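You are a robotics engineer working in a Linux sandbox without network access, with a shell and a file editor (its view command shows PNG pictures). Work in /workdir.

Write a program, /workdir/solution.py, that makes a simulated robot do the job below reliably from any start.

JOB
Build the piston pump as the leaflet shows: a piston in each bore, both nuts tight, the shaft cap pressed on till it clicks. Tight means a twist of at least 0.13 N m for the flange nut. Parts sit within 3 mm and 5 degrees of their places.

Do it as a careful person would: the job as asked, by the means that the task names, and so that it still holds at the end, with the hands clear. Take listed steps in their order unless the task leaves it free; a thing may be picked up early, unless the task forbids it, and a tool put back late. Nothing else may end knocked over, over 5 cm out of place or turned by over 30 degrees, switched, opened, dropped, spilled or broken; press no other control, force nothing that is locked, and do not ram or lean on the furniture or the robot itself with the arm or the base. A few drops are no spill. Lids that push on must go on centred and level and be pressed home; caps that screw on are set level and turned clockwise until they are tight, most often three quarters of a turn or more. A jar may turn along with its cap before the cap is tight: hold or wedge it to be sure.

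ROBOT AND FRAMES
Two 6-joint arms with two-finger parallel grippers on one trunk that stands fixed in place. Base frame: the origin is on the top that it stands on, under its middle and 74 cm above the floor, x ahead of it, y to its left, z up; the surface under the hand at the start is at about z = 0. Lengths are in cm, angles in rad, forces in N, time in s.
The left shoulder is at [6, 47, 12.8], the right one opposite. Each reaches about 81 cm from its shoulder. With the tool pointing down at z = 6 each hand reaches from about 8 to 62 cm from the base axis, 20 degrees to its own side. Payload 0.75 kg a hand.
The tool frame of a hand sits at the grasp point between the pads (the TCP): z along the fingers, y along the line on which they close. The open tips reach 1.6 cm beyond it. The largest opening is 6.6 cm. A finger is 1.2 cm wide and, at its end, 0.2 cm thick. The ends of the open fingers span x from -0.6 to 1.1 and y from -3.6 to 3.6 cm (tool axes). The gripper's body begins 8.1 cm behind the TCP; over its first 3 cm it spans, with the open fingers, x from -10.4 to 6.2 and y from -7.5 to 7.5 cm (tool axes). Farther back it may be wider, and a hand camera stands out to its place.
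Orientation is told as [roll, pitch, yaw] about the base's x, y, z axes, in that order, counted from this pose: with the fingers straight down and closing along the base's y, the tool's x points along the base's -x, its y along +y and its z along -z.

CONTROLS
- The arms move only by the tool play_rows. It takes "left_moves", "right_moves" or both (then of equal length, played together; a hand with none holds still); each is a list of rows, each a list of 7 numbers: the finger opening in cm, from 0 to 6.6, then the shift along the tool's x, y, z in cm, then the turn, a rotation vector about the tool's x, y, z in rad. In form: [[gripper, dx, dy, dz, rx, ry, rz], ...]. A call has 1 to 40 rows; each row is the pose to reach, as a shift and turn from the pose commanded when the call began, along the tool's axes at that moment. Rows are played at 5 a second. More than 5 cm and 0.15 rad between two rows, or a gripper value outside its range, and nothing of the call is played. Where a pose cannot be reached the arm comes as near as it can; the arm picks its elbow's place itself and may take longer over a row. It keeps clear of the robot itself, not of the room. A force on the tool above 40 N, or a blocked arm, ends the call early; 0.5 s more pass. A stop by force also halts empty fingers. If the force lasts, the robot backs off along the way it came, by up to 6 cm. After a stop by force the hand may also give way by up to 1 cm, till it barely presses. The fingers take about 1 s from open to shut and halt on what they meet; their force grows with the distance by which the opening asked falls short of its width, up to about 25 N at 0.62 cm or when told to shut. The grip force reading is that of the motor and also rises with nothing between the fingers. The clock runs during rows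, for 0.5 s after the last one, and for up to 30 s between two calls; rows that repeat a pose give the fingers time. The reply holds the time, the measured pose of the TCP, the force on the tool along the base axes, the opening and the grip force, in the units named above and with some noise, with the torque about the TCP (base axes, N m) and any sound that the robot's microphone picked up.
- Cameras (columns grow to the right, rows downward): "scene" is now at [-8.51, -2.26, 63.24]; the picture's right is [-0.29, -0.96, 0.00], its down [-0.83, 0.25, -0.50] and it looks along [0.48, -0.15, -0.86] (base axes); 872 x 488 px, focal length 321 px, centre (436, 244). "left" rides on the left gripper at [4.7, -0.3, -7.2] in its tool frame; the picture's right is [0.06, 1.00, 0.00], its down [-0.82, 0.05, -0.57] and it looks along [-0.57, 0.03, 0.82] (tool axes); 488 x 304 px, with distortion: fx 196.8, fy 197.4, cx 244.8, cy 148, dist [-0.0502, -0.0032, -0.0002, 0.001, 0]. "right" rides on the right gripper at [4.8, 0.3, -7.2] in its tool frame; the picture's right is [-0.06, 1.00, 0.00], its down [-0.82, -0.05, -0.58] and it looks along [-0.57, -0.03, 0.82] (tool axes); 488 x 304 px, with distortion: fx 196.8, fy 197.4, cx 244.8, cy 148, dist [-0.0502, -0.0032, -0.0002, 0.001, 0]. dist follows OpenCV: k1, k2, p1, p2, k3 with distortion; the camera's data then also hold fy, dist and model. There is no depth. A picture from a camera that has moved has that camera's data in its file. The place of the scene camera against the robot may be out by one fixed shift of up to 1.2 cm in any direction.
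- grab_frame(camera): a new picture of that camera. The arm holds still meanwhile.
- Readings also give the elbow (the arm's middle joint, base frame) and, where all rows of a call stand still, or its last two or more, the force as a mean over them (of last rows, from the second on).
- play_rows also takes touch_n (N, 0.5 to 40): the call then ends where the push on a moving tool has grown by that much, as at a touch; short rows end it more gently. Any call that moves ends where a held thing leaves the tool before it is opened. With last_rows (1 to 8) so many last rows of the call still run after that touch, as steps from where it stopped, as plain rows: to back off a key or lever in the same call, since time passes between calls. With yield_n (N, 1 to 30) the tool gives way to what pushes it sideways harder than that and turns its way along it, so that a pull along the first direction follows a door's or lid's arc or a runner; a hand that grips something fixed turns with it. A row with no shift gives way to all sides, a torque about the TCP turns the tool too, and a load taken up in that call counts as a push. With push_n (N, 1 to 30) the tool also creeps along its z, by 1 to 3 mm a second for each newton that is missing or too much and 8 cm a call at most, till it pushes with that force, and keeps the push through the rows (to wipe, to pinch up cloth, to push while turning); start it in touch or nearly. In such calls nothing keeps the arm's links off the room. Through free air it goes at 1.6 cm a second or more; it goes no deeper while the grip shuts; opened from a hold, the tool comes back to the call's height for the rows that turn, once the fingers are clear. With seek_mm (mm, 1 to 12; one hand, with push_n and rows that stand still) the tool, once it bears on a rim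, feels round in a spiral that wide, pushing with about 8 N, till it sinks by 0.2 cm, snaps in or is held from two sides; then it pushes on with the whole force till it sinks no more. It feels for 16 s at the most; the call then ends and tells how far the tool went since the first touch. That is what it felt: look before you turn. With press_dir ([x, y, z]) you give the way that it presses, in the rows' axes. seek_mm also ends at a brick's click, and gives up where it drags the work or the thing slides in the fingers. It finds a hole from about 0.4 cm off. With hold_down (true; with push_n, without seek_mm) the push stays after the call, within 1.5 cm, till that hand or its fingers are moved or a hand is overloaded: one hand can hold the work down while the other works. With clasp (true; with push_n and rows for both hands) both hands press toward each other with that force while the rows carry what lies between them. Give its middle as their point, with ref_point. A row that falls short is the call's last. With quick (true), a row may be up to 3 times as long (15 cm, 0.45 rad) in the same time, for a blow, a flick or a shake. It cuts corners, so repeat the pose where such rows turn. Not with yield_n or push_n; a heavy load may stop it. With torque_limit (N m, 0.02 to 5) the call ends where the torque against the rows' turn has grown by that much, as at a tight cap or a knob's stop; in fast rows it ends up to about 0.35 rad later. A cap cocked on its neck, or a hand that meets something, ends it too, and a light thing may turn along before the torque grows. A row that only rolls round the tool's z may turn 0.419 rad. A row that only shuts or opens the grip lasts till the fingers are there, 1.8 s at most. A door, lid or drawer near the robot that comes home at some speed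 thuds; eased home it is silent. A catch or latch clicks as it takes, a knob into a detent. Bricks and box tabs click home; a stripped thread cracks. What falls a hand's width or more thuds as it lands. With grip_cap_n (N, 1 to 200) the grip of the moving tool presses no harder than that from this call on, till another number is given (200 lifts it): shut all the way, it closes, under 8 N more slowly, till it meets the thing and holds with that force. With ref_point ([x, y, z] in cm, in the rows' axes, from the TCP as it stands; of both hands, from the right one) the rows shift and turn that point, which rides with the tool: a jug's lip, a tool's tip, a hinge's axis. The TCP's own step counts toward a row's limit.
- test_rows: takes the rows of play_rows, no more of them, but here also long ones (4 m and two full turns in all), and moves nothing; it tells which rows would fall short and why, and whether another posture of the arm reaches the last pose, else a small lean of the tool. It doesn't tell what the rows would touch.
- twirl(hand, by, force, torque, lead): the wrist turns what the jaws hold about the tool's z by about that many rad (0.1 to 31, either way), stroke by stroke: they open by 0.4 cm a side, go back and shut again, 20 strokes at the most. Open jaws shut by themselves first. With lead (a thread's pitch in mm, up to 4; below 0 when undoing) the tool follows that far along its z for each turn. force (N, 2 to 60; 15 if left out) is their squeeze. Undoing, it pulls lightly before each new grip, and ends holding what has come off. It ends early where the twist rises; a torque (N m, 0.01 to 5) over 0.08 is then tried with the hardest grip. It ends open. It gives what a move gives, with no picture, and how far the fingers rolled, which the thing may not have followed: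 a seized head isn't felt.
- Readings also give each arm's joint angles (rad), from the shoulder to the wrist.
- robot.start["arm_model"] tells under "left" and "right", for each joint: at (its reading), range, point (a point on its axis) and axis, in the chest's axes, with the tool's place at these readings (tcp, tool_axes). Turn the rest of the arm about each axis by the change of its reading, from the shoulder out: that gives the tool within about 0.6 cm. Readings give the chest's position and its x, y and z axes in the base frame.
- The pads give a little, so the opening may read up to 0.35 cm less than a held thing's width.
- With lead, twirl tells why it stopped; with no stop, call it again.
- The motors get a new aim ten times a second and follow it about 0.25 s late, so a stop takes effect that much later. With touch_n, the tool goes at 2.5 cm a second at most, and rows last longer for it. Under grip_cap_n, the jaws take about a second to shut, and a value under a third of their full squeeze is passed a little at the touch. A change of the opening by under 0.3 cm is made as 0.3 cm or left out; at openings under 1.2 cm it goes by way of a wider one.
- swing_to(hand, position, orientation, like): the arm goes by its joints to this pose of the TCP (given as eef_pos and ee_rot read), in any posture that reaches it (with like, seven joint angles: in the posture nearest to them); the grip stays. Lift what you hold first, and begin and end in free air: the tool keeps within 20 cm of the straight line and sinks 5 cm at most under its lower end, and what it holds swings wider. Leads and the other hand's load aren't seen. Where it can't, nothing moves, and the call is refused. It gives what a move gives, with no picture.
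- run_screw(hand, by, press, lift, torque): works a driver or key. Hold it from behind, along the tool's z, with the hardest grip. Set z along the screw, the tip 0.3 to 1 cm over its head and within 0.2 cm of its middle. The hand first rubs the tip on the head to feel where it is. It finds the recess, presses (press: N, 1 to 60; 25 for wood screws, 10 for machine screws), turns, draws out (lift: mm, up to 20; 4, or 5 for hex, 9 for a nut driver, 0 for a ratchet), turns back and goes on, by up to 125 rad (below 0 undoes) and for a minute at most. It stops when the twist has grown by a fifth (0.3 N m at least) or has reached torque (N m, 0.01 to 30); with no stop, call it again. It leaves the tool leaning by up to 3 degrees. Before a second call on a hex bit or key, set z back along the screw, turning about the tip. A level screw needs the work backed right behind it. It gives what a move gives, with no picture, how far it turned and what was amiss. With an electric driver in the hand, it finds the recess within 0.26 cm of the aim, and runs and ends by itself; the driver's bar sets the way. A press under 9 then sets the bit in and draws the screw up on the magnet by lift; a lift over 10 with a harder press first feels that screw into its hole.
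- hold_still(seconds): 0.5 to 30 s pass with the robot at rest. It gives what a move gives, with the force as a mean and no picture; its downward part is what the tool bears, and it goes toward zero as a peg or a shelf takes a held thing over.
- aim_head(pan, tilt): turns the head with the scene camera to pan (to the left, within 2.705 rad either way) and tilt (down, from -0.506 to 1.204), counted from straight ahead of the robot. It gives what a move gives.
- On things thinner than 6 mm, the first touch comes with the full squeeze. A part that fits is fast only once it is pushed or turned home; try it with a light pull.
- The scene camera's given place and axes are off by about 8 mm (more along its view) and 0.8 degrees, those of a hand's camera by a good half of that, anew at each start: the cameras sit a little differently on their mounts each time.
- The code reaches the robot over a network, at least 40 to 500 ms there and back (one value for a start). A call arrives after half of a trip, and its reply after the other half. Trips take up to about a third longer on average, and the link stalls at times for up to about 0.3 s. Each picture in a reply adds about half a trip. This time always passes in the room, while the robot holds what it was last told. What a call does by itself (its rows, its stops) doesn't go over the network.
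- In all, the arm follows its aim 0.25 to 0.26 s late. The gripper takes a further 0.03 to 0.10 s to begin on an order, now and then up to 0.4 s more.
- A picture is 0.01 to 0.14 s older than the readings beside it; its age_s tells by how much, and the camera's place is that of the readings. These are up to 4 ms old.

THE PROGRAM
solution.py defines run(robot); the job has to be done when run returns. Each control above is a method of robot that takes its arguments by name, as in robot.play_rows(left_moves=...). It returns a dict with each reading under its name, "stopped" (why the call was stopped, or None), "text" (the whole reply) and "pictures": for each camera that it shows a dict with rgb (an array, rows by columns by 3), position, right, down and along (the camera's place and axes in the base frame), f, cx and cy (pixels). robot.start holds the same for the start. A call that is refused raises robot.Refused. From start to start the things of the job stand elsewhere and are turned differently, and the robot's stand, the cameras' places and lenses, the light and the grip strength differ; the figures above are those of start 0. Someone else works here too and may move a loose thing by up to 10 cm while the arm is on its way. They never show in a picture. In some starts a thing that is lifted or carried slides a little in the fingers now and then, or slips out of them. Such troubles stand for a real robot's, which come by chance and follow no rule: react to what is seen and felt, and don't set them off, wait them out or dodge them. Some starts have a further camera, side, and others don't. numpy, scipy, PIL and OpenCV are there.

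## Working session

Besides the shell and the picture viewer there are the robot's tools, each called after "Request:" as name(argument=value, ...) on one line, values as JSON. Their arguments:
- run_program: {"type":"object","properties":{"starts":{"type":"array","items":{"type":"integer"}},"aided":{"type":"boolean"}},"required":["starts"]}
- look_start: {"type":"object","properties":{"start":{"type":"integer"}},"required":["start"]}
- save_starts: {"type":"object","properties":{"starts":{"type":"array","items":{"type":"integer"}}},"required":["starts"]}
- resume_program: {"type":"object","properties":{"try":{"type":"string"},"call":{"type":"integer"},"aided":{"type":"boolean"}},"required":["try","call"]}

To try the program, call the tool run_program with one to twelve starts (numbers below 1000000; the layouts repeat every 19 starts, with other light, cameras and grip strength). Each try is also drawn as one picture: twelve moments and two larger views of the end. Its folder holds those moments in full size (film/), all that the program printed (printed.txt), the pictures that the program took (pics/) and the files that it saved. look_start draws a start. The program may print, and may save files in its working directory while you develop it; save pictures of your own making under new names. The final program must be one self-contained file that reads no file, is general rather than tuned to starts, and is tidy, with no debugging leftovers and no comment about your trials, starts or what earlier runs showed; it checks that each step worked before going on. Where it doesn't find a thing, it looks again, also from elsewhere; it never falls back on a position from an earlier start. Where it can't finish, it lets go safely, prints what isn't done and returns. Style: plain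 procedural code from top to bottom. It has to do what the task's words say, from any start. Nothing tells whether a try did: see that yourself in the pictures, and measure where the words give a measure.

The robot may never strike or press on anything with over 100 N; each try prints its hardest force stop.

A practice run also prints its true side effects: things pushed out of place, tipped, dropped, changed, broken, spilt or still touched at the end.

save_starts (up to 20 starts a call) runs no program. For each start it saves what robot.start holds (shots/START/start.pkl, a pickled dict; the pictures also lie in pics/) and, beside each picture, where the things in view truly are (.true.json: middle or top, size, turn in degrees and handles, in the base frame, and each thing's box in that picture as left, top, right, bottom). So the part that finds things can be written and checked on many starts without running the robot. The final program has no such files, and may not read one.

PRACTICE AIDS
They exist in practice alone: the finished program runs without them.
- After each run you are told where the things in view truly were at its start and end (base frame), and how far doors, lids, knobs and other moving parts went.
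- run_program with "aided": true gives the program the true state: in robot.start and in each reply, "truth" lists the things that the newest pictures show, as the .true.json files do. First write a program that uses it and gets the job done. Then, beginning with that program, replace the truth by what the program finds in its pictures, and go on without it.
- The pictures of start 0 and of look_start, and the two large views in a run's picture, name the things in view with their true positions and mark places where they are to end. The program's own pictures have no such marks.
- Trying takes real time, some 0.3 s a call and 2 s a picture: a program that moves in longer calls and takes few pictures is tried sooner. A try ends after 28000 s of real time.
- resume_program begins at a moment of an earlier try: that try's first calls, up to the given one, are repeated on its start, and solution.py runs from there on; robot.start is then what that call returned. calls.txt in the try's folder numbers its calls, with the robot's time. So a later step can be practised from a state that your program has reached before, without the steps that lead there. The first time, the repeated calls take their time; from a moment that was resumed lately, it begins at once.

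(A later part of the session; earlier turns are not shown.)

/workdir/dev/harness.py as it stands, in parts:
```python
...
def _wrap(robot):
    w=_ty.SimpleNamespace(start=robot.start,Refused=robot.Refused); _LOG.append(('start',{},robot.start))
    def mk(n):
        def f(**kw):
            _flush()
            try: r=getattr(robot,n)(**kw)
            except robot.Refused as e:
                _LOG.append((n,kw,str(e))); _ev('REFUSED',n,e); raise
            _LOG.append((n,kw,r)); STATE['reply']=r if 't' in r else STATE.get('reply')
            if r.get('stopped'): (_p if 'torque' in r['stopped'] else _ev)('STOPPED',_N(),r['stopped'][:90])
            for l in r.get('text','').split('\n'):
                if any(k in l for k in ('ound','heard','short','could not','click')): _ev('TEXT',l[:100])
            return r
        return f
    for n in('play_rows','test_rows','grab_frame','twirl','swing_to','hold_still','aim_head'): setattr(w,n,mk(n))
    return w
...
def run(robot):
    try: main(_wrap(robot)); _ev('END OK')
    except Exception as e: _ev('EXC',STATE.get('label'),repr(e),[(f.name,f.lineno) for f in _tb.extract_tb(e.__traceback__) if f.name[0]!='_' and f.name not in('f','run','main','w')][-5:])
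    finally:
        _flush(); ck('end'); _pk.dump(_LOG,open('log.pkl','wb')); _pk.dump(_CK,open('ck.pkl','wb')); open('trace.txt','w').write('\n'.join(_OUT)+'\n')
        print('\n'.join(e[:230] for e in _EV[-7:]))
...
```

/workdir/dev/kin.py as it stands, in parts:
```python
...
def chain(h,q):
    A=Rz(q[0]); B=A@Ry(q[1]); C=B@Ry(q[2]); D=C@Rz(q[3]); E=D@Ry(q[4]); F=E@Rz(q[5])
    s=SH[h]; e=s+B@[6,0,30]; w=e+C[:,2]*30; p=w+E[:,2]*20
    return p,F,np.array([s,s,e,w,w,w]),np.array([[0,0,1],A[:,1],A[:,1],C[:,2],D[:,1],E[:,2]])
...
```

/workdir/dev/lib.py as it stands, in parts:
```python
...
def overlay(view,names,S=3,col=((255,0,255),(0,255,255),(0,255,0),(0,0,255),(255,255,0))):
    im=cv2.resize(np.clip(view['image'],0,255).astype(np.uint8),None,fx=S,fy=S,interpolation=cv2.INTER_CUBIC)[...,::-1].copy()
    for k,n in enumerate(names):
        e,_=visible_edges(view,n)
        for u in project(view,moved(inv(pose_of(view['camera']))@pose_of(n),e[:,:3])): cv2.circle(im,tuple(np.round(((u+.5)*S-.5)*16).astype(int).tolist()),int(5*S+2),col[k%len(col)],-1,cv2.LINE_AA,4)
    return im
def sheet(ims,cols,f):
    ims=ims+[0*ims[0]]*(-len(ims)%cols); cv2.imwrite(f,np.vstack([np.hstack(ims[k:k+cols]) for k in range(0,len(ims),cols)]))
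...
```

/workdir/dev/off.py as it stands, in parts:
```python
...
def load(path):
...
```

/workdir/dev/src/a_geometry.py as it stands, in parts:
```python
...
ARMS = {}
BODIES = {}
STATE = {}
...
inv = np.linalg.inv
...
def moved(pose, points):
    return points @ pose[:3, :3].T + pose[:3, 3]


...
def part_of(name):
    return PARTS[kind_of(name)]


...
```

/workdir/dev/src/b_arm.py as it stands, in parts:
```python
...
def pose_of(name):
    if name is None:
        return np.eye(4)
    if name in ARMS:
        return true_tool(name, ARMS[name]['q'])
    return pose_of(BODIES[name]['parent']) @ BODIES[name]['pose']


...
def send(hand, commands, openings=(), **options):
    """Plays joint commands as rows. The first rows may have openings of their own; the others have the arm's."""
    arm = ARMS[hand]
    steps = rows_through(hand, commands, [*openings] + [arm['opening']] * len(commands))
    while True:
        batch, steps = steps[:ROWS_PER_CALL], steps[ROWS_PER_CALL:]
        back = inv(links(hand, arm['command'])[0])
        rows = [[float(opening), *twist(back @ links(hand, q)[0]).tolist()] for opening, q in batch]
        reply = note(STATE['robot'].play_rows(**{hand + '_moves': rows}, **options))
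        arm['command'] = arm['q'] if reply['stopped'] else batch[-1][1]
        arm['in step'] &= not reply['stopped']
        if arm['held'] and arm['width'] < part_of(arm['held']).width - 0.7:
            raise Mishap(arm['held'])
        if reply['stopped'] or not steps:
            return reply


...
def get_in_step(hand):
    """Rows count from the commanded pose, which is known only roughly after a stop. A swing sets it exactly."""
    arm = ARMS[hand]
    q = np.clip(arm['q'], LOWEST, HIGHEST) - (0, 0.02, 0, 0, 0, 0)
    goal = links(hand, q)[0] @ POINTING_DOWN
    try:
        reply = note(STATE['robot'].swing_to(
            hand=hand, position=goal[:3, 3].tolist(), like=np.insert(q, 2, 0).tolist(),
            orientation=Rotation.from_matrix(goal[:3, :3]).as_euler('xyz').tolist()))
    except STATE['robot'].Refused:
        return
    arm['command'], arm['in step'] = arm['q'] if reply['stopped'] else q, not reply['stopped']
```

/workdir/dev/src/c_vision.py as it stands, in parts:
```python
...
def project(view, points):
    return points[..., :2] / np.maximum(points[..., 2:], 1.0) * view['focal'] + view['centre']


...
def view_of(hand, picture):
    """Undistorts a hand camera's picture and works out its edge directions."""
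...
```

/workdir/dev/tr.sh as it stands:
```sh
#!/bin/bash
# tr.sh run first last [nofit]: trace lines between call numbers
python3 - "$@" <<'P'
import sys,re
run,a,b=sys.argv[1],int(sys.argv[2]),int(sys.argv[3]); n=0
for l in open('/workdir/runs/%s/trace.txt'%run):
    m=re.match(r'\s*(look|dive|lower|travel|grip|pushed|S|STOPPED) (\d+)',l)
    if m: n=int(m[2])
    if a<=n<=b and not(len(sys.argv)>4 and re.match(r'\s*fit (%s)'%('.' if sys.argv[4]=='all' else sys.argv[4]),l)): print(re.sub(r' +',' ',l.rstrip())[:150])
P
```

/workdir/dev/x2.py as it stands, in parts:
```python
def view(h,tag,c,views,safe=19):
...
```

View /tmp/a.png

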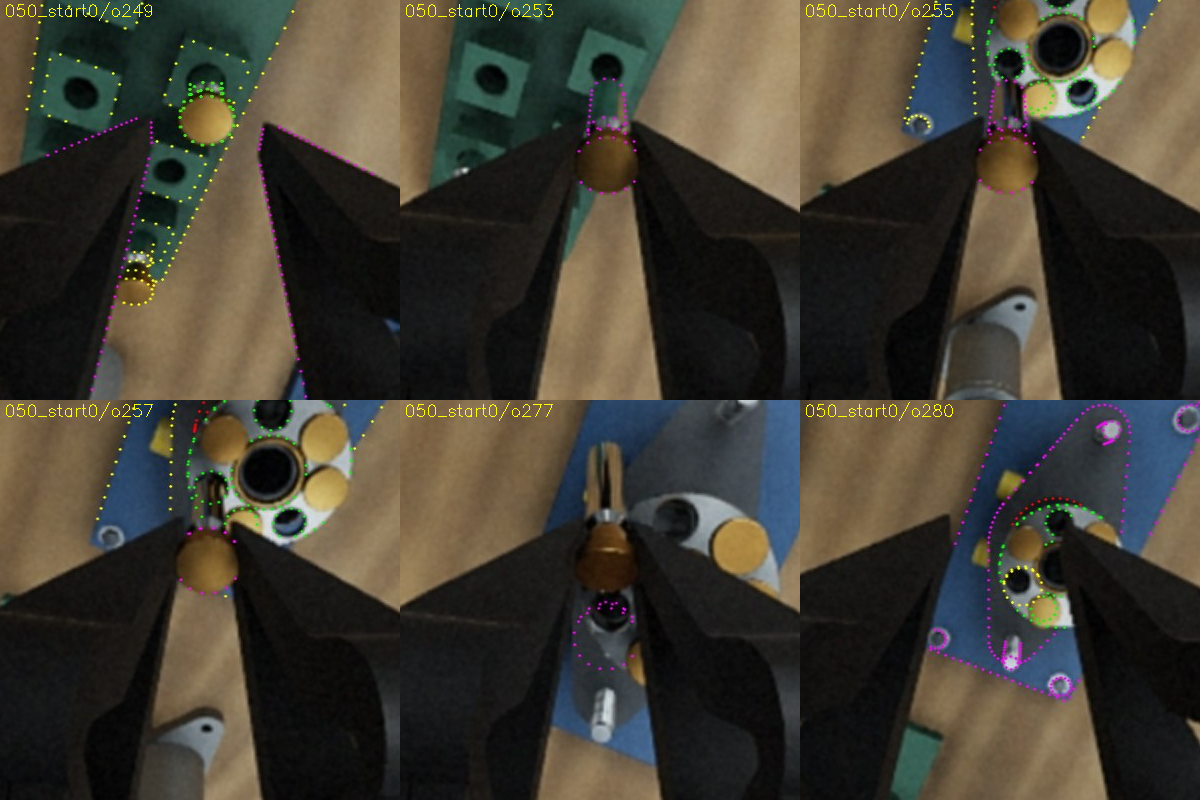

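```bash
cd /workdir/dev; grep -n "piston" src_v4/*.py | cut -c1-220 | head -50; grep -n -A12 "^def grip_on" src_v4/*.py | cut -c1-200; grep -n -A22 "^def check_hold" src_v4/*.py | cut -c1-200
```

```text
src_v4/a_geometry.py:1:"""Assembles the piston pump with two arms and their hand cameras.
src_v4/a_geometry.py:158:    'piston rack': block(17, 8.4, 0, 1.2) + [piece for at in PISTON_SOCKETS for piece in block(2.4, 2.4, 1.2, 3, *at)],
src_v4/a_geometry.py:165:    'piston': disc(0.79, 4.27, 4.7) + rod(0.52, 3.5, 4.27) + ring(0.48, 3.45) + disc(0.545, 0.03, 3.04),
src_v4/a_geometry.py:180:    'piston rack': {f'piston {k + 1}': (*at, 1.2) for k, at in enumerate(PISTON_SOCKETS)},
src_v4/d_find.py:5:PAINTED = {'base': ('blue', 22, 12), 'plate rack': ('green', 25, 8), 'piston rack': ('green', 17, 8.4), 'shaft rack': ('green', 16, 9)}
src_v4/e_plan.py:8:         'retainer': (5.76, -0.2, 6.6, 0.4), 'piston': (1.58, 3.6, 2.6, 4.7), 'shaft': (1.58, 8.6, 2.8, 10.8),
src_v4/g_work.py:7:         'piston': (5.4, 0.055), 'shaft': (5.4, 0.06), 'thrust plate': (11.8, 0.08), 'bearing': (11.8, 0.07),
src_v4/g_work.py:10:PLAY = {'shaft': (0.5, 0.5, 1, 2.5, 2.5, 1), 'piston': (1.5, 1.5, 2, 8, 8, 0.1)}
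src_v4/g_work.py:59:    if kind_of(name) == 'piston':
src_v4/g_work.py:85:    """The retainer rocks on its collar under the lightest touch, so its tilt tells when a piston bears on it."""
src_v4/g_work.py:97:def seat_piston(name, seat):
src_v4/g_work.py:98:    """Sets a piston's foot into the mouth of its hole. The arm's own creep does the last millimetres."""
src_v4/g_work.py:102:    line_up(hand, frame(0.3 * outward) @ goal, foot, GATES['piston'][1])
src_v4/g_work.py:120:    if kind_of(name) == 'piston' and level < 0.5:
src_v4/g_work.py:121:        return seat_piston(name, seat)
src_v4/g_work.py:131:        if height_over(name, carrier, seat) < 0.2 or push_down(hand, aim(name, carrier, seat, 0.1), foot, 3.2 if kind_of(name) in ('piston', 'bearing') else 1.5) < 0.15:
src_v4/g_work.py:149:    check_hold(name, 0 if kind == 'piston' else 0.25)
src_v4/g_work.py:162:    slide(hand, raised(pose_of(hand), 3 if kind == 'piston' else max(3, entry + 1)), 1.0)
src_v4/g_work.py:268:def press_pistons(hand, names, seats):
src_v4/g_work.py:269:    """Presses pistons home with the fingertips: two opposite ones at a time, so that the retainer cannot tip."""
src_v4/g_work.py:277:    use_trim(hand, 'piston')
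src_v4/e_plan.py:54:def grip_on(name, spin, tilt):
src_v4/e_plan.py-55-    """The tool's pose in the frame of the part that it grips."""
src_v4/e_plan.py-56-    if kind_of(name) == 'nut':
src_v4/e_plan.py-57-        return tool_pose((0, 0, GRIPS['nut'][1]), spin + TURN / 12, tilt) @ frame(-TIP * (0, 0, 1))
src_v4/e_plan.py-58-    return tool_pose((0, 0, GRIPS[kind_of(name)][1]), spin, tilt) @ frame(-TIP)
src_v4/e_plan.py-59-
src_v4/e_plan.py-60-
src_v4/e_plan.py-61-def awkwardness(hand, tool, rise, points, solids):
src_v4/e_plan.py-62-    """The cost of working at a pose and straight above it: infinite if it is out of reach or something is in the way."""
src_v4/e_plan.py-63-    postures = [motor_angles(hand, raised(tool, height)) for height in (0, rise)]
src_v4/e_plan.py-64-    if not all(in_range(q, 0.06) for q in postures):
src_v4/e_plan.py-65-        return np.inf
src_v4/e_plan.py-66-    gap = min(clearance(moved(raised(tool, height), points), solids) for height in (0, rise / 2, rise))
src_v4/g_work.py:69:def check_hold(name, share=0.25):
src_v4/g_work.py-70-    loosen_grip(name, share)
src_v4/g_work.py-71-    refit(look(BODIES[name]['parent']), [name] * (share > 0) + stack())
src_v4/g_work.py-72-
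src_v4/g_work.py-73-
src_v4/g_work.py-74-def loosen_stack():
src_v4/g_work.py-75-    for other in ('retainer', 'barrel', 'shaft'):
src_v4/g_work.py-76-        if other in assembled():
src_v4/g_work.py-77-            loosen(other, IN_PLACE * (0.5, 0.5, 0, 0.5, 0.5, 2 if other == 'retainer' else 0.5))
src_v4/g_work.py-78-
src_v4/g_work.py-79-
src_v4/g_work.py-80-def report(name, carrier, seat, wanted):
src_v4/g_work.py-81-    print('   wanted %.2f at' % wanted, twist(inv(seat) @ relative(name, carrier)[0]), STATE['reply'][BODIES[name]['parent'] + '_force'])
src_v4/g_work.py-82-
src_v4/g_work.py-83-
src_v4/g_work.py-84-def retainer_tilt(name):
src_v4/g_work.py-85-    """The retainer rocks on its collar under the lightest touch, so its tilt tells when a piston bears on it."""
src_v4/g_work.py-86-    view, cov = look(BODIES[name]['parent']), STATE['cov'].copy()
src_v4/g_work.py-87-    x, y = relative(name, 'retainer')[0][:2, 3]
src_v4/g_work.py-88-    pivot = upright(yaw=np.arctan2(y, x)) @ upright(1.49)
src_v4/g_work.py-89-    loosen('retainer', (0.04, 0.04, 0.005, 0.02, 0.1, 0.03), pivot)
src_v4/g_work.py-90-    found = best_fit(view, 'retainer')
src_v4/g_work.py-91-    STATE['cov'] = cov
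```

```bash
cd /workdir/runs; grep -h -E "width 1\.[0-5]" 03[5-9]_start0/printed.txt 04[0-4]_start0/printed.txt | cut -c1-100 | head -30
```

```text
  grip 172 0 -> width 1.43 force 24.8 dq [-1 -1  4  2 -6 -3] [-0.4, -1.3, 12.0]
  grip 196 0 -> width 1.43 force 25.1 dq [ 1  1  2  0 -3  3] [0.0, 0.1, 6.6]
  grip 257 0 -> width 1.43 force 24.0 dq [ 0  1  1  0 -2  0] [-0.7, -0.1, 8.8]
  grip 309 0 -> width 1.43 force 25.5 dq [  0  -1   6   0 -10   0] [-0.1, -2.9, 11.5]
  grip 309 0 -> width 1.43 force 25.1 dq [ 0 -1  4  0 -8 -3] [-0.3, -0.1, 7.9]
  grip 343 0 -> width 1.4 force 25.2 dq [ 3  1  3 -3 -4  4] [-0.8, -1.4, 10.6]
  grip 375 0 -> width 1.41 force 25.0 dq [ 0  0  3  0 -2  0] [0.1, 0.6, 9.0]
  grip 407 0 -> width 1.4 force 24.8 dq [ 1  1  2  0 -2  1] [0.4, -0.4, 6.5]
  grip 441 0 -> width 1.52 force 24.9 dq [-1 -1  4  0 -3 -1] [-0.3, 0.5, 9.0]
```

```bash
cd /workdir/dev; sed -n 40,68p src_v4/g_work.py | cut -c1-200; cd ../runs; ../dev/tr.sh 050_start3 135 171 'left fingers|right fingers|base|piston rack'
```

```text
    use_trim(hand, rack or name)
    dive(hand, raised(levelled(pose_of(name)) @ grip, clear + 1.0), TIP)
    refit(look(hand), [hand + ' fingers', rack, name])
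    line_up(hand, raised(levelled(pose_of(name)) @ grip, 0.08), TIP, 0.11, max(2.2, clear + 1))
    set_grip(hand, 0)
    held = inv(pose_of(hand)) @ pose_of(name)
    place_body(name, hand, frame((0, -moved(held, np.array([0, 0, height]))[1], 0)) @ held, np.zeros(6))
    loosen_grip(name, 1)
    arm['held'] = name
    slide(hand, raised(pose_of(hand), 4.0), 1.0)
    refit(look(hand), [name])


def aim(name, carrier, seat, height):
    """The tool's pose that holds a part this high over its seat, in line with what guides it there."""
    pose = raised(levelled(pose_of(carrier)) @ seat, height)
    if kind_of(name) in ('thrust plate', 'bearing', 'cap'):
        shaft = pose_of('shaft')
        pose[:2, 3] = (shaft[:3, 3] + shaft[:3, 2] * min(10.8, pose[2, 3] - shaft[2, 3]))[:2]
    if kind_of(name) == 'piston':
        holes = moved(pose_of('retainer'), np.array([(*polar(BORE_CIRCLE, k * TURN / 7), 0.4) for k in range(7)]))
        pose[:2, 3] += 0.7 * (holes[norm(holes - pose[:3, 3], axis=1).argmin()] - pose[:3, 3])[:2]
    return pose @ inv(BODIES[name]['pose'])


def height_over(name, carrier, seat):
    return (inv(seat) @ relative(name, carrier)[0])[2, 3]


 dive 135 [0.5 0.5 0.7] rot [-3. -3. 1.] n 1 trim [-4. -4. 5. 3. -6. -9.]
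 look 136 left
 fit piston 1 0.59/0.74 [ 0.03 0.03 -0.04 0. -0. -0. ]
 fit piston 1 0.61/0.74 [ 0.04 0.04 -0.05 0. -0. -0. ]
 dive 137 [ 0.4 -1.1 -0.4] rot [-0. -1. 3.] n 2 trim [-2. -5. 5. 2. -5. -7.]
 dive 138 [ 0.1 -0.4 0.4] rot [ 1. -1. -11.] n 3 trim [-0. -5. 5. 1. -5. -1.]
 grip 139 0 -> width 1.2 force 33.4
 look 141 left
 fit piston 1 0.52/0.85 [ 0.16 0.16 -0.05 0.01 -0.02 0. ]
 fit piston 1 0.58/0.85 [ 0.19 0.25 -0.16 0. -0.02 0.02]
 hold True [-1.53 -0.07 -4.84 -0.17 0.25 -1.05]
PUT piston 1 barrel [ 2.13 -0.14 5.1 0. 0. 3.14]
 travel 142 left [29.4 -2.73 18.13] miss [ 0.08 -0.16 -0.08] t 254.3
 look 143 left
 fit piston 1 0.64/0.81 [-0.02 0.04 0. 0.01 0. -0. ]
 fit piston 1 0.66/0.81 [ 0.02 0.17 -0.26 -0.01 0.01 -0. ]
 fit retainer 0.77/0.87 [ 0. -0.03 0.06 0. 0. 0. ]
 fit barrel 0.63/0.19 [-0.01 -0.02 -0.01 -0. 0. 0. ]
 hold True [-1.51 -0.03 -4.84 -0.16 0.25 -1.05]
 dive 144 [ 0.3 -0.9 1.5] rot [5. 3. 1.] n 1 trim [ 2. 5. -5. -1. 5. 1.]
 look 145 left
 fit piston 1 0.57/0.81 [-0. -0. -0.01 -0. 0. 0. ]
 fit piston 1 0.61/0.81 [-0.01 -0.01 -0.12 -0.02 0.01 0. ]
 fit retainer 0.78/0.70 [ 0.01 -0.02 0.04 0. 0. 0. ]
 fit barrel 0.68/0.20 [-0.01 -0.02 -0.01 -0. -0. 0. ]
 hold True [-1.52 -0.03 -4.85 -0.16 0.25 -1.05]
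 dive 146 [ 0.1 -0.3 -0.6] rot [-1. -3. 2.] n 2 trim [ 2. 4. -3. 1. 4. -1.]
 look 148 left
 fit retainer 0.73/0.55 [ 0.01 -0. 0.01 -0. -0.01 0. ]
 tilt 0.009
 look 150 left
 fit retainer 0.74/0.54 [-0.01 0.01 0.01 -0. -0.02 0.01]
 tilt 0.016
 look 152 left
 fit retainer 0.74/0.54 [-0.02 0. 0.05 -0. -0.04 0.01]
 tilt 0.036
 grip 153 3.0 -> width 3.01 force 0.0
 look 155 left
 fit piston 1 0.54/0.90 [-0.01 0.09 -0.13 -0.12 0.24 -0. ]
 fit piston 1 0.43/0.90 [ 0.74 -0.1 -0.39 0.34 0.01 -0.05]
 fit retainer 0.77/0.79 [-0.04 -0.04 0.02 0. -0.01 0.01]
 fit barrel 0.58/0.19 [ 0. -0.03 -0. -0. -0. -0. ]
 rests piston 1 [-0.02 0.06 -0.12 -0.12 0.24 0. ]
TAKE piston 1 right tilt 0.00 [29.41 -2.68 9.62]
 travel 156 left [32. 47. 36.] miss [ 0.05 0.05 -0.02] t 276.6
 travel 157 right [29.51 -3.55 19.08] miss [ 0.16 -0.04 -0.11] t 281.1
 look 158 right
 fit piston 1 0.68/0.82 [-0.06 -0.21 -0.07 -0.01 -0. 0.01]
 fit piston 1 0.68/0.82 [-0.07 -0.22 -0.1 -0.01 0. 0.01]
 dive 159 [ 0.4 -0.2 -0.2] rot [-3. 5. 2.] n 3 trim [ 0. 0. 2. -1. -3. 2.]
 look 160 right
 fit piston 1 0.54/0.84 [ 0.01 -0.03 0. 0. -0. 0. ]
 fit piston 1 0.54/0.84 [ 0.01 -0.03 0.01 0. -0. 0. ]
 dive 161 [ 0.2 -0.3 -0. ] rot [-2. 2. 0.] n 4 trim [ 0. 1. 2. -0. -2. 2.]
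 grip 162 0 -> width 1.15 force 33.1
!! MISHAP piston 1 ['install', 'carry', 'take'] [29.41 -2.63 9.63]
== checkpoint mishap162 call 162 t 287.7 cpu 22
 LOSE piston 1
 grip 163 2.3499999999999996 -> width 2.35 force 0.0
 travel 165 right [25.6 -9.85 27. ] miss [ 0.04 -0.04 0.02] t 293.0
 look 166 right
 fit plate rack 0.87/0.61 [ 0.07 0.14 -0.06 0. -0. 0. ]
 fit piston 1 0.04/0.22 [ 0.01 -0.23 0.42 -0.01 0. 0. ]
 fit piston 1 0.34/0.65 [-0.09 -1.11 -2.85 0.04 -0.01 -0. ]
 fit piston 1 0.12/0.24 [-0.07 -0.8 0.02 0.06 -0. -0. ]
 fit piston 1 0.47/0.59 [ 0. -2.25 -2.84 0.02 0.04 -0. ]
 fit piston 1 0.48/0.48 [-0.07 -0.66 -1.39 -0.12 0. 0.01]
 travel 167 right [ 30.77 -13.08 27. ] miss [-0.04 0.02 0.02] t 296.1
 look 168 right
 fit piston 1 0.14/0.30 [-0.03 -0.1 -0.29 -0.02 0. 0. ]
 fit piston 1 0.35/0.66 [-0.17 0.31 -3.13 0.04 0.02 -0. ]
 fit piston 1 0.20/0.33 [ 0.02 0.33 -0.01 -0.04 0. 0. ]
 fit piston 1 0.53/0.80 [-0.38 -0.68 -2.87 -0.05 0.04 0. ]
 fit piston 1 0.13/0.29 [-0.03 -0.48 -0.06 -0.1 0.01 0.01]
 fit piston 1 0.53/0.81 [-0.22 -0.48 -2.48 -0.04 0.04 0. ]
 fit piston 1 0.16/0.29 [-0.23 -1.98 -0.58 -0.07 0. 0. ]
 fit piston 1 0.35/0.67 [-0.11 0.15 -2.91 0.09 0. -0.01]
 travel 169 right [ 43.17 -27.45 16. ] miss [-0.03 -0.05 0.04] t 300.5
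 look 170 right
 fit plate rack 0.70/0.46 [-0.02 0.15 0.13 0. 0. -0. ]
 fit piston 1 0.86/0.20 [ 0.14 -1.17 0.56 -0.5 -0.06 0.01]
!! FOUND piston 1 None [ 56.88 -19.73 0.62 0.91 1.29 -1.01]
!! FAIL piston in bore 1 Stuck('the piston 1 lies out of reach') [('fit_pistons', 1642), ('install', 1554)]
== checkpoint fail call 170 t 300.5 cpu 24
 travel 171 right [ 32. -47. 36.] miss [-0. 0.09 -0.02] t 304.2
!! END OK
== checkpoint end call 171 t 304.2 cpu 25
```

```bash
cd /workdir/runs; cat > ../dev/holds.py <<'E'
import sys,re,glob,numpy as np
np.set_printoptions(precision=2,suppress=True)
for f in sorted(glob.glob('/workdir/runs/%s_start*/trace.txt'%sys.argv[1])):
    last=None; L=open(f).read().split('\n'); n=0
    for i,l in enumerate(L):
        m=re.match(r'\s*look (\d+)',l)
        if m: n=int(m[1]); fits=[]
        m=re.match(r'\s*fit (.*?)\s+([-\d.]+)/([\d.]+) \[(.*)\]',l)
        if m and n: fits.append((m[1],float(m[2]),np.array(m[4].split(),float)))
        m=re.match(r'TAKE (.*) (left|right)',l)
        if m: name=m[1]
        m=re.match(r'\s*hold (\w+)',l)
        if m:
            F=[x for x in fits if x[0]==name]
            if len(F)==2 and (F[1][1]>max(F[0][1]+.07,.45) or m[1]=='False' or F[0][1]<0.48): print(f.split('/')[-2][4:],n,name,m[1],F[0][1],F[1][1],F[1][2])
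E
python3 ../dev/holds.py 050
```

```text
start0 187 piston 6 True 0.43 0.47 [ 1.34  0.53 -0.57  0.07 -0.18  0.02]
start0 223 piston 2 True 0.46 0.53 [-0.4  -0.11 -0.43 -0.05  0.19  0.01]
start0 255 piston 5 True 0.45 0.54 [ 0.13  0.08 -0.23  0.01  0.   -0.05]
start0 257 piston 5 True 0.45 0.53 [ 1.56  0.93  0.66  0.21 -0.41  0.08]
start0 277 piston 5 False 0.39 0.45 [-0.26 -0.14  0.22 -0.03  0.05 -0.02]
start1 225 piston 6 True 0.45 0.53 [ 0.18  0.21 -0.18  0.04 -0.01 -0.05]
start1 227 piston 6 True 0.41 0.44 [-0.09 -0.02  0.17  0.   -0.   -0.01]
start1 234 piston 6 True 0.46 0.44 [ 0.12  0.06 -0.01  0.01 -0.02  0.01]
start1 265 piston 2 True 0.47 0.62 [ 0.11  0.13 -0.09  0.03 -0.   -0.02]
start1 314 piston 5 True 0.52 0.61 [ 0.08  0.07 -0.13  0.01  0.    0.17]
start1 316 piston 5 True 0.49 0.6 [-0.41 -0.07 -0.22 -0.02  0.17  0.04]
start1 331 piston 5 True 0.29 0.58 [ 0.23 -0.02  0.8  -0.02 -0.11  0.04]
start10 72 barrel True 0.22 0.59 [ 0.02 -0.01 -0.37 -0.   -0.01  0.03]
start10 135 piston 1 True 0.44 0.48 [ 0.05  0.24 -0.29  0.03  0.01  0.01]
start10 137 piston 1 True 0.43 0.64 [-0.11  0.13 -0.04  0.02  0.03  0.08]
start10 241 piston 2 True 0.48 0.56 [-0.    0.03 -0.42 -0.01  0.02  0.01]
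start10 275 piston 5 True 0.51 0.6 [ 0.03  0.14 -0.02  0.03 -0.01  0.16]
start10 277 piston 5 True 0.45 0.55 [-0.31 -0.18 -0.03 -0.04  0.07 -0.01]
start10 284 piston 5 True 0.58 0.65 [ 0.19 -0.02 -0.03 -0.01 -0.03  0.02]
start10 307 piston 7 True 0.61 0.68 [ 0.06  0.05 -0.18 -0.01  0.01  0.07]
start10 341 piston 3 True 0.48 0.56 [ 0.07  0.12 -0.31  0.    0.02  0.01]
start10 393 shaft True 0.55 0.67 [ 0.63 -0.34  0.29 -0.04 -0.07 -0.  ]
start10 404 shaft True 0.55 0.66 [ 0.49 -0.19  0.2  -0.   -0.01  0.  ]
start10 417 shaft True 0.34 0.59 [ 1.43 -0.66  0.13 -0.08 -0.19 -0.  ]
start10 431 shaft True 0.6 0.71 [ 0.86 -0.42 -0.   -0.06 -0.11 -0.  ]
start2 146 barrel True 0.42 0.45 [ 0.19 -0.19 -0.29 -0.03 -0.03  0.  ]
start2 148 barrel True 0.44 0.45 [ 0.07 -0.03 -0.04 -0.   -0.02 -0.  ]
start2 150 barrel True 0.44 0.45 [-0.01  0.03  0.    0.01  0.   -0.  ]
start3 122 retainer True 0.19 0.64 [-0.03 -0.03  0.08 -0.15  0.15 -0.01]
start4 70 barrel True 0.42 0.47 [-0.03  0.17 -0.28  0.03  0.01  0.  ]
start4 72 barrel True 0.45 0.46 [-0.04  0.   -0.04 -0.    0.01 -0.  ]
start4 74 barrel True 0.44 0.45 [ 0.01  0.03 -0.02  0.   -0.   -0.  ]
start4 79 barrel True 0.46 0.46 [ 0.06  0.13 -0.07  0.03 -0.02 -0.01]
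start5 136 piston 1 True 0.53 0.61 [-0.19 -0.11  0.   -0.03  0.05 -0.01]
start5 182 piston 4 True 0.47 0.47 [-0.08 -0.04  0.05 -0.01  0.02 -0.  ]
start5 186 piston 4 True 0.44 0.46 [ 0.03 -0.04 -0.12 -0.01  0.   -0.  ]
start7 478 shaft True 0.61 0.71 [ 0.19  0.25 -0.35  0.04 -0.05 -0.01]
start7 558 bearing True 0.6 0.67 [ 0.05  0.02  0.11  0.04 -0.08 -0.03]
start7 831 cap True 0.67 0.75 [-0.06 -0.05 -0.21  0.02 -0.02 -0.01]
start8 121 retainer True 0.4 0.7 [-0.03 -0.06  0.29 -0.12  0.1  -0.01]
start8 185 piston 4 True 0.47 0.51 [ 0.11 -0.02 -0.17 -0.01 -0.   -0.  ]
start8 274 piston 2 True 0.5 0.59 [ 0.09  0.04 -0.23  0.    0.    0.01]
start9 126 retainer True 0.17 0.61 [-0.01 -0.01  0.04 -0.19  0.26  0.  ]
start9 293 piston 2 True 0.39 0.46 [ 0.45  0.16 -0.14  0.03 -0.07 -0.01]
start9 334 piston 5 True 0.43 0.44 [-0.96  0.08 -0.16  0.    0.29 -0.05]
```

```bash
cd /workdir/dev; cp -r src src_v5; cp harness.py src_v5/harness.txt; cat lib.py; cd ../runs; ../dev/tr.sh 050_start7 180 215 'left fingers|right fingers|base|piston rack|barrel|retainer'
```

```text
import glob,pickle,types,sys,time,json
exec(compile(''.join(open(f).read() for f in sorted(glob.glob('/workdir/dev/src/*.py'))),'src','exec'))
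np.set_printoptions(precision=3,suppress=True,linewidth=220)
def overlay(view,names,S=3,col=((255,0,255),(0,255,255),(0,255,0),(0,0,255),(255,255,0))):
    im=cv2.resize(np.clip(view['image'],0,255).astype(np.uint8),None,fx=S,fy=S,interpolation=cv2.INTER_CUBIC)[...,::-1].copy()
    for k,n in enumerate(names):
        e,_=visible_edges(view,n)
        for u in project(view,moved(inv(pose_of(view['camera']))@pose_of(n),e[:,:3])): cv2.circle(im,tuple(np.round(((u+.5)*S-.5)*16).astype(int).tolist()),int(5*S+2),col[k%len(col)],-1,cv2.LINE_AA,4)
    return im
def sheet(ims,cols,f):
    ims=ims+[0*ims[0]]*(-len(ims)%cols); cv2.imwrite(f,np.vstack([np.hstack(ims[k:k+cols]) for k in range(0,len(ims),cols)]))
def reset(start):
    ARMS.clear(); BODIES.clear(); STATE.clear(); begin(types.SimpleNamespace(start=start))
 travel 180 right [27.91 -5.55 19.26] miss [ 0.13 -0.02 -0.14] t 310.8
 dive 181 [0.2 0.4 0.7] rot [-4. 2. 1.] n 1 trim [-1. 3. -3. 0. 4. -2.]
 look 182 right
 fit piston 1 0.33/0.52 [-0.05 0.08 0.35 -0.01 -0.01 0.01]
 fit piston 1 0.37/0.52 [-0.1 0.01 -0.13 0. -0.01 0. ]
 fit piston 1 0.24/0.65 [ 0.02 -0.04 -0.99 0.01 -0.01 -0.01]
 fit piston 1 0.54/0.69 [ 0.07 0.04 0.91 -0.01 0.01 0.01]
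 fit piston 1 0.58/0.78 [ 0.02 0.03 -0.05 -0.01 0.01 0. ]
 fit piston 1 0.58/0.78 [ 0.02 0.04 -0.05 -0.01 0.01 0. ]
 fit piston 4 0.39/0.56 [ 0.04 0.06 -0.07 -0. 0. -0.01]
 fit piston 4 0.41/0.56 [ 0.06 0. -0.7 -0. 0.01 -0. ]
 fit piston 4 0.32/0.68 [ 0.13 -0.06 -0.71 0.02 0. 0. ]
 fit piston 4 0.55/0.75 [-0.09 0.06 1.06 -0. -0.03 -0. ]
 fit piston 4 0.57/0.84 [ 0.03 0.14 -0.05 0.01 -0.07 -0.01]
 fit piston 4 0.56/0.84 [ 0.03 0.13 -0.05 0.01 -0.07 -0.01]
 bores [array([ 2.12, 0.05, 5.01, -0.01, 0.01, 0. ]), array([-1.87, 1.02, 5.01, 0.01, -0.07, -0. ])] [-0.01 -0.03 5.03 0.01 0. -2.68]
 dive 183 [ 0.5 -1.2 0.8] rot [-2. 2. -1.] n 2 trim [ 0. 3. -2. 0. 4. -0.]
 dive 184 [ 1.1 -0.4 0.3] rot [ 1. -1. -3.] n 3 trim [1. 2. 1. 0. 3. 1.]
 lower 185 [27.86 -5.27 16.25] lag [ 1.1 -0.2 5.6] [3.4, 7.2, 11.1]
 lower 186 [27.85 -5.28 15.81] lag [ 1.8 -0.3 6.9] [0.2, 0.2, 10.0]
 lower 187 [27.84 -5.32 15.12] lag [ 2. -0.5 6.6] [1.2, 3.2, 11.1]
 lower 188 [27.92 -5.23 14.85] lag [ 3.7 -0.9 11.4] [3.7, 6.4, 17.9]
 lower 189 [27.72 -5.42 14.09] lag [ 2.3 -0.3 9.8] [2.6, 1.9, 12.3]
 lower 190 [27.78 -5.39 13.31] lag [ 2.4 -0.5 9.8] [1.2, 1.2, 11.8]
 lower 191 [27.8 -5.3 12.59] lag [ 3.2 -0.3 10.5] [1.6, 2.8, 12.1]
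 lower 192 [27.82 -5.31 12.25] lag [ 3.7 -0.3 11. ] [0.6, 2.3, 14.8]
 lower 193 [27.82 -5.31 12.25] lag [ 4.3 -0.3 13.5] [1.7, 5.8, 19.8]
 lower 194 [27.81 -5.31 12.26] lag [ 4.4 -0.3 16.1] [1.3, 1.0, 17.5]
 lower 195 [27.81 -5.31 12.26] lag [ 4.4 -0.2 18.7] [3.0, 4.5, 24.8]
 lower 196 [27.81 -5.31 12.27] lag [ 4.5 -0.3 21.4] [1.5, 1.3, 30.1]
 lower 197 [27.81 -5.3 12.27] lag [ 4.6 -0.2 24.1] [-1.2, -1.9, 27.0]
 lower 198 [27.81 -5.29 12.28] lag [ 4.8 -0.2 26.8] [-1.3, -2.9, 31.1]
 lower 199 [27.82 -5.28 12.28] lag [ 5. -0.3 29.6] [-1.9, -2.3, 35.5]
 lower 200 [27.82 -5.27 12.29] lag [ 5.2 -0.2 32.4] [-1.3, -3.0, 39.0]
!! STOPPED 201 stopped in row 10 (right hand): the force on the tool passed its limit at 42 N (the readin
 lower 201 [27.78 -5.27 12.33] lag [ 5. 0.1 34.4] [-1.6, -4.0, -1.4]
 pushed 201 left 0.17 [1.6 0.5 1.7]
 pressed 0.17
 look 203 right
 fit piston 1 0.66/0.52 [ 0.03 0.04 -0.01 -0.01 0.01 0.01]
 fit piston 1 0.64/0.52 [ 0.01 0.02 -0.79 -0. 0.01 0. ]
 fit piston 1 0.31/0.69 [-0.05 -0.13 -0.73 0.01 -0.01 -0.02]
 fit piston 1 0.26/0.73 [ 0.03 -0.22 -0.02 0. -0.01 -0.04]
 fit piston 1 0.33/0.81 [ 0.25 -0.12 -0. 0.16 -0.22 -0.02]
 fit piston 1 0.66/0.52 [ 0.03 0.04 -0.01 -0.01 0.01 0.01]
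 fit piston 4 0.61/0.52 [-0.03 0.08 -0.19 -0.01 -0.01 -0.01]
 fit piston 4 0.52/0.52 [-0.03 0.04 -0.94 -0.01 -0. -0. ]
 fit piston 4 0.29/0.62 [-0.04 -0.04 -1.33 0.01 -0. 0.01]
 fit piston 4 0.18/0.70 [-0.08 -0.28 -0.86 0.03 0. 0.04]
 fit piston 4 0.33/0.76 [-0.13 -0.13 0.02 0.23 0.06 0.01]
 fit piston 4 0.61/0.52 [-0.03 0.07 -0.19 -0.01 -0.01 -0.01]
 bores [array([ 2.13, 0.03, 1.1 , -0.01, 0.01, 0. ]), array([-1.93, 0.96, 0.92, -0.01, -0. , -0. ])] [-0. -0.01 5.04 0.02 0.01 -2.68]
== checkpoint s4 call 203 t 354.2 cpu 24
STEP 5 piston in bore 6
TAKE piston 6 left tilt 0.45 [11.39 17.52 1.2 ]
 travel 205 right [ 32. -47. 36.] miss [ 0.05 0.14 -0.06] t 362.7
 travel 206 left [11.41 17.36 14.13] miss [ 0.01 -0.07 0.03] t 367.0
 look 207 left
 fit piston 6 0.71/0.74 [ 0.03 0.01 -0.06 0. -0. -0. ]
 fit piston 6 0.71/0.74 [ 0.03 0.01 -0.06 0. -0. -0. ]
 dive 208 [-0.1 0. 0.1] rot [-1. 4. 3.] n 3 trim [ 2. -4. 2. -4. -3. 6.]
 look 209 left
 fit piston 6 0.50/0.75 [ 0.02 0.02 -0.01 0. 0. -0. ]
 fit piston 6 0.56/0.75 [ 0.06 0.03 -0.05 -0. 0. 0. ]
 dive 210 [-0.6 0.3 0.4] rot [-3. -3. -0.] n 4 trim [ 1. -3. 2. -2. -6. 3.]
 grip 211 0 -> width 1.24 force 33.0
 look 213 left
 fit piston 6 0.64/0.88 [ 0.18 0.02 -0.02 0. -0.03 0. ]
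 fit piston 6 0.65/0.88 [ 0.19 0.02 -0.03 0. -0.03 0. ]
 hold True [-2.08 -0.01 -4.56 -0.03 0.42 -0.15]
PUT piston 6 barrel [-0.47 -2.07 2.9 -0. -0. -2.39]
 travel 214 left [30.16 -7.25 18.04] miss [-0.06 -0.24 0.07] t 380.0
 look 215 left
 fit piston 6 0.62/0.84 [ 0.01 0.02 -0. 0. -0. -0. ]
 fit piston 6 0.63/0.84 [ 0.02 0.02 -0.01 0. -0. 0. ]
 hold True [-2.07 0. -4.57 -0.03 0.42 -0.15]
```

```bash
cd /workdir/dev; ls ../runs/050_start0 | grep -v '^o[0-9]'; cat > redo.py <<'E'
"""redo.py SRC RUN: replays a whole run's log offline with the code it ran, and saves the state at each look."""
import sys,glob,pickle,types,os
src,run_=sys.argv[1:3]
exec(compile(''.join(open(f).read() for f in sorted(glob.glob('/workdir/dev/%s/*.py'%src))),'src','exec'))
L=pickle.load(open('/workdir/runs/%s/log.pkl'%run_,'rb')); pos=[0]; S={}
class Refused(Exception): pass
def mk(n):
    def f(**kw):
        pos[0]+=1; m,k,r=L[pos[0]]
        assert m==n,(pos,m,n)
        if isinstance(r,str): raise Refused(r)
        return r
    return f
robot=types.SimpleNamespace(start=L[0][2],Refused=Refused,**{n:mk(n) for n in('play_rows','grab_frame','swing_to','hold_still')})
_look=look
def look(hand):
    v=_look(hand); f=sys._getframe(1); chain=[]
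    while f: chain.append((f.f_code.co_name,{k:x for k,x in f.f_locals.items() if k in('name','share','pistons','names')})); f=f.f_back
    S[pos[0]]=(hand,chain[:-1],pickle.dumps((ARMS,BODIES,{k:x for k,x in STATE.items() if k!='robot'})),L[pos[0]][2]['pictures'][hand])
    return v
try: run(robot)
except Exception as e: print('diverged',pos,repr(e))
print(run_,pos,len(L),len(S)); pickle.dump(S,open('/workdir/runs/%s/states.pkl'%run_,'wb'))
E
export OMP_NUM_THREADS=1; time (for s in 0 1 2 3 4 5 7 8 9 10; do echo $s; done | xargs -P2 -I{} python3 redo.py src_v5 050_start{} 2>&1 | cut -c1-150)
```

```text
calls.txt
ck.pkl
film
film.png
log.pkl
pics
printed.txt
solution.py
trace.txt
Stopped, because a piston does not go home. Not done: piston in bore 5, piston in bore 7, piston in bore 3, shaft, thrust plate, bearing, housing, nut
050_start0 [342] 343 95
Stopped, because the piston 5 lies out of reach. Not done: piston in bore 5, piston in bore 7, piston in bore 3, shaft, thrust plate, bearing, housing
050_start1 [377] 378 113
Stopped, because the barrel does not stay in place. Not done: barrel, collar, retainer, piston in bore 1, piston in bore 6, piston in bore 2, piston i
050_start2 [158] 159 56
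Stopped, because the piston 1 lies out of reach. Not done: piston in bore 1, piston in bore 6, piston in bore 2, piston in bore 5, piston in bore 7, p
050_start3 [171] 172 57
Stopped, because the retainer was not found. Not done: retainer, piston in bore 1, piston in bore 6, piston in bore 2, piston in bore 5, piston in bor
050_start4 [177] 178 65
Stopped, because the piston 1 lies out of reach. Not done: piston in bore 1, piston in bore 6, piston in bore 2, piston in bore 5, piston in bore 7, p
050_start5 [215] 216 72
050_start7 [850] 851 171
Stopped, because the housing was not found. Not done: housing, nuts, cap
050_start8 [600] 601 174
src:565: RuntimeWarning: divide by zero encountered in scalar divide
Stopped, because the piston 7 lies out of reach. Not done: piston in bore 7, piston in bore 3, shaft, thrust plate, bearing, housing, nuts, cap
050_start9 [497] 498 132
Stopped, because the bearing was not found. Not done: bearing, housing, nuts, cap
050_start10 [624] 625 181
real	3m25.372s
user	6m29.213s
sys	0m12.631s
```

```bash
cd /workdir/dev; cat >> lib.py <<'E'
_S={}
def states(run):
    if run not in _S: _S.clear(); _S[run]=pickle.load(open('/workdir/runs/%s/states.pkl'%run,'rb'))
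    return _S[run]
def st(run,n):
    hand,chain,blob,pic=states(run)[n]; a,b,s=pickle.loads(blob)
    for D,d in((ARMS,a),(BODIES,b),(STATE,s)): D.clear(); D.update(d)
    return view_of(hand,pic)
def crop(view,im,name,size=300,S=3,z=None):
    p=moved(inv(pose_of(view['camera']))@pose_of(name),np.array([0,0,part_of(name).height/2 if z is None else z])); u=(project(view,p)*S).astype(int)
    im=cv2.copyMakeBorder(im,size,size,size,size,0); u=np.clip(u,0,np.array(im.shape[1::-1])-2*size)+size
    return im[u[1]-size//2:u[1]+size//2,u[0]-size//2:u[0]+size//2].copy()
def label(im,t): cv2.putText(im,t,(3,14),0,0.45,(0,255,255),1); return im
E
cat > q1.py <<'E'
exec(open('lib.py').read())
ims=[]
for s in (0,1,5,9,10):
    run='050_start%d'%s; k=0
    for n,(hand,chain,_,_) in states(run).items():
        if chain[0][0]=='check_hold' and 'piston' in chain[0][1]['name'] and chain[1][0] in('take','put'):
            k+=1
            if k in (7,8,9) or s==5 and k in(4,5,6):
                v=st(run,n); name=chain[0][1]['name']
                im=overlay(v,[],5); ims.append(label(crop(v,im,name,400,5,3.5)[:,70:330].copy(),'%d %d %s'%(s,n,chain[1][0])))
sheet(ims,5,'/tmp/a.png')
E
python3 q1.py
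```

```text
(no output)
```

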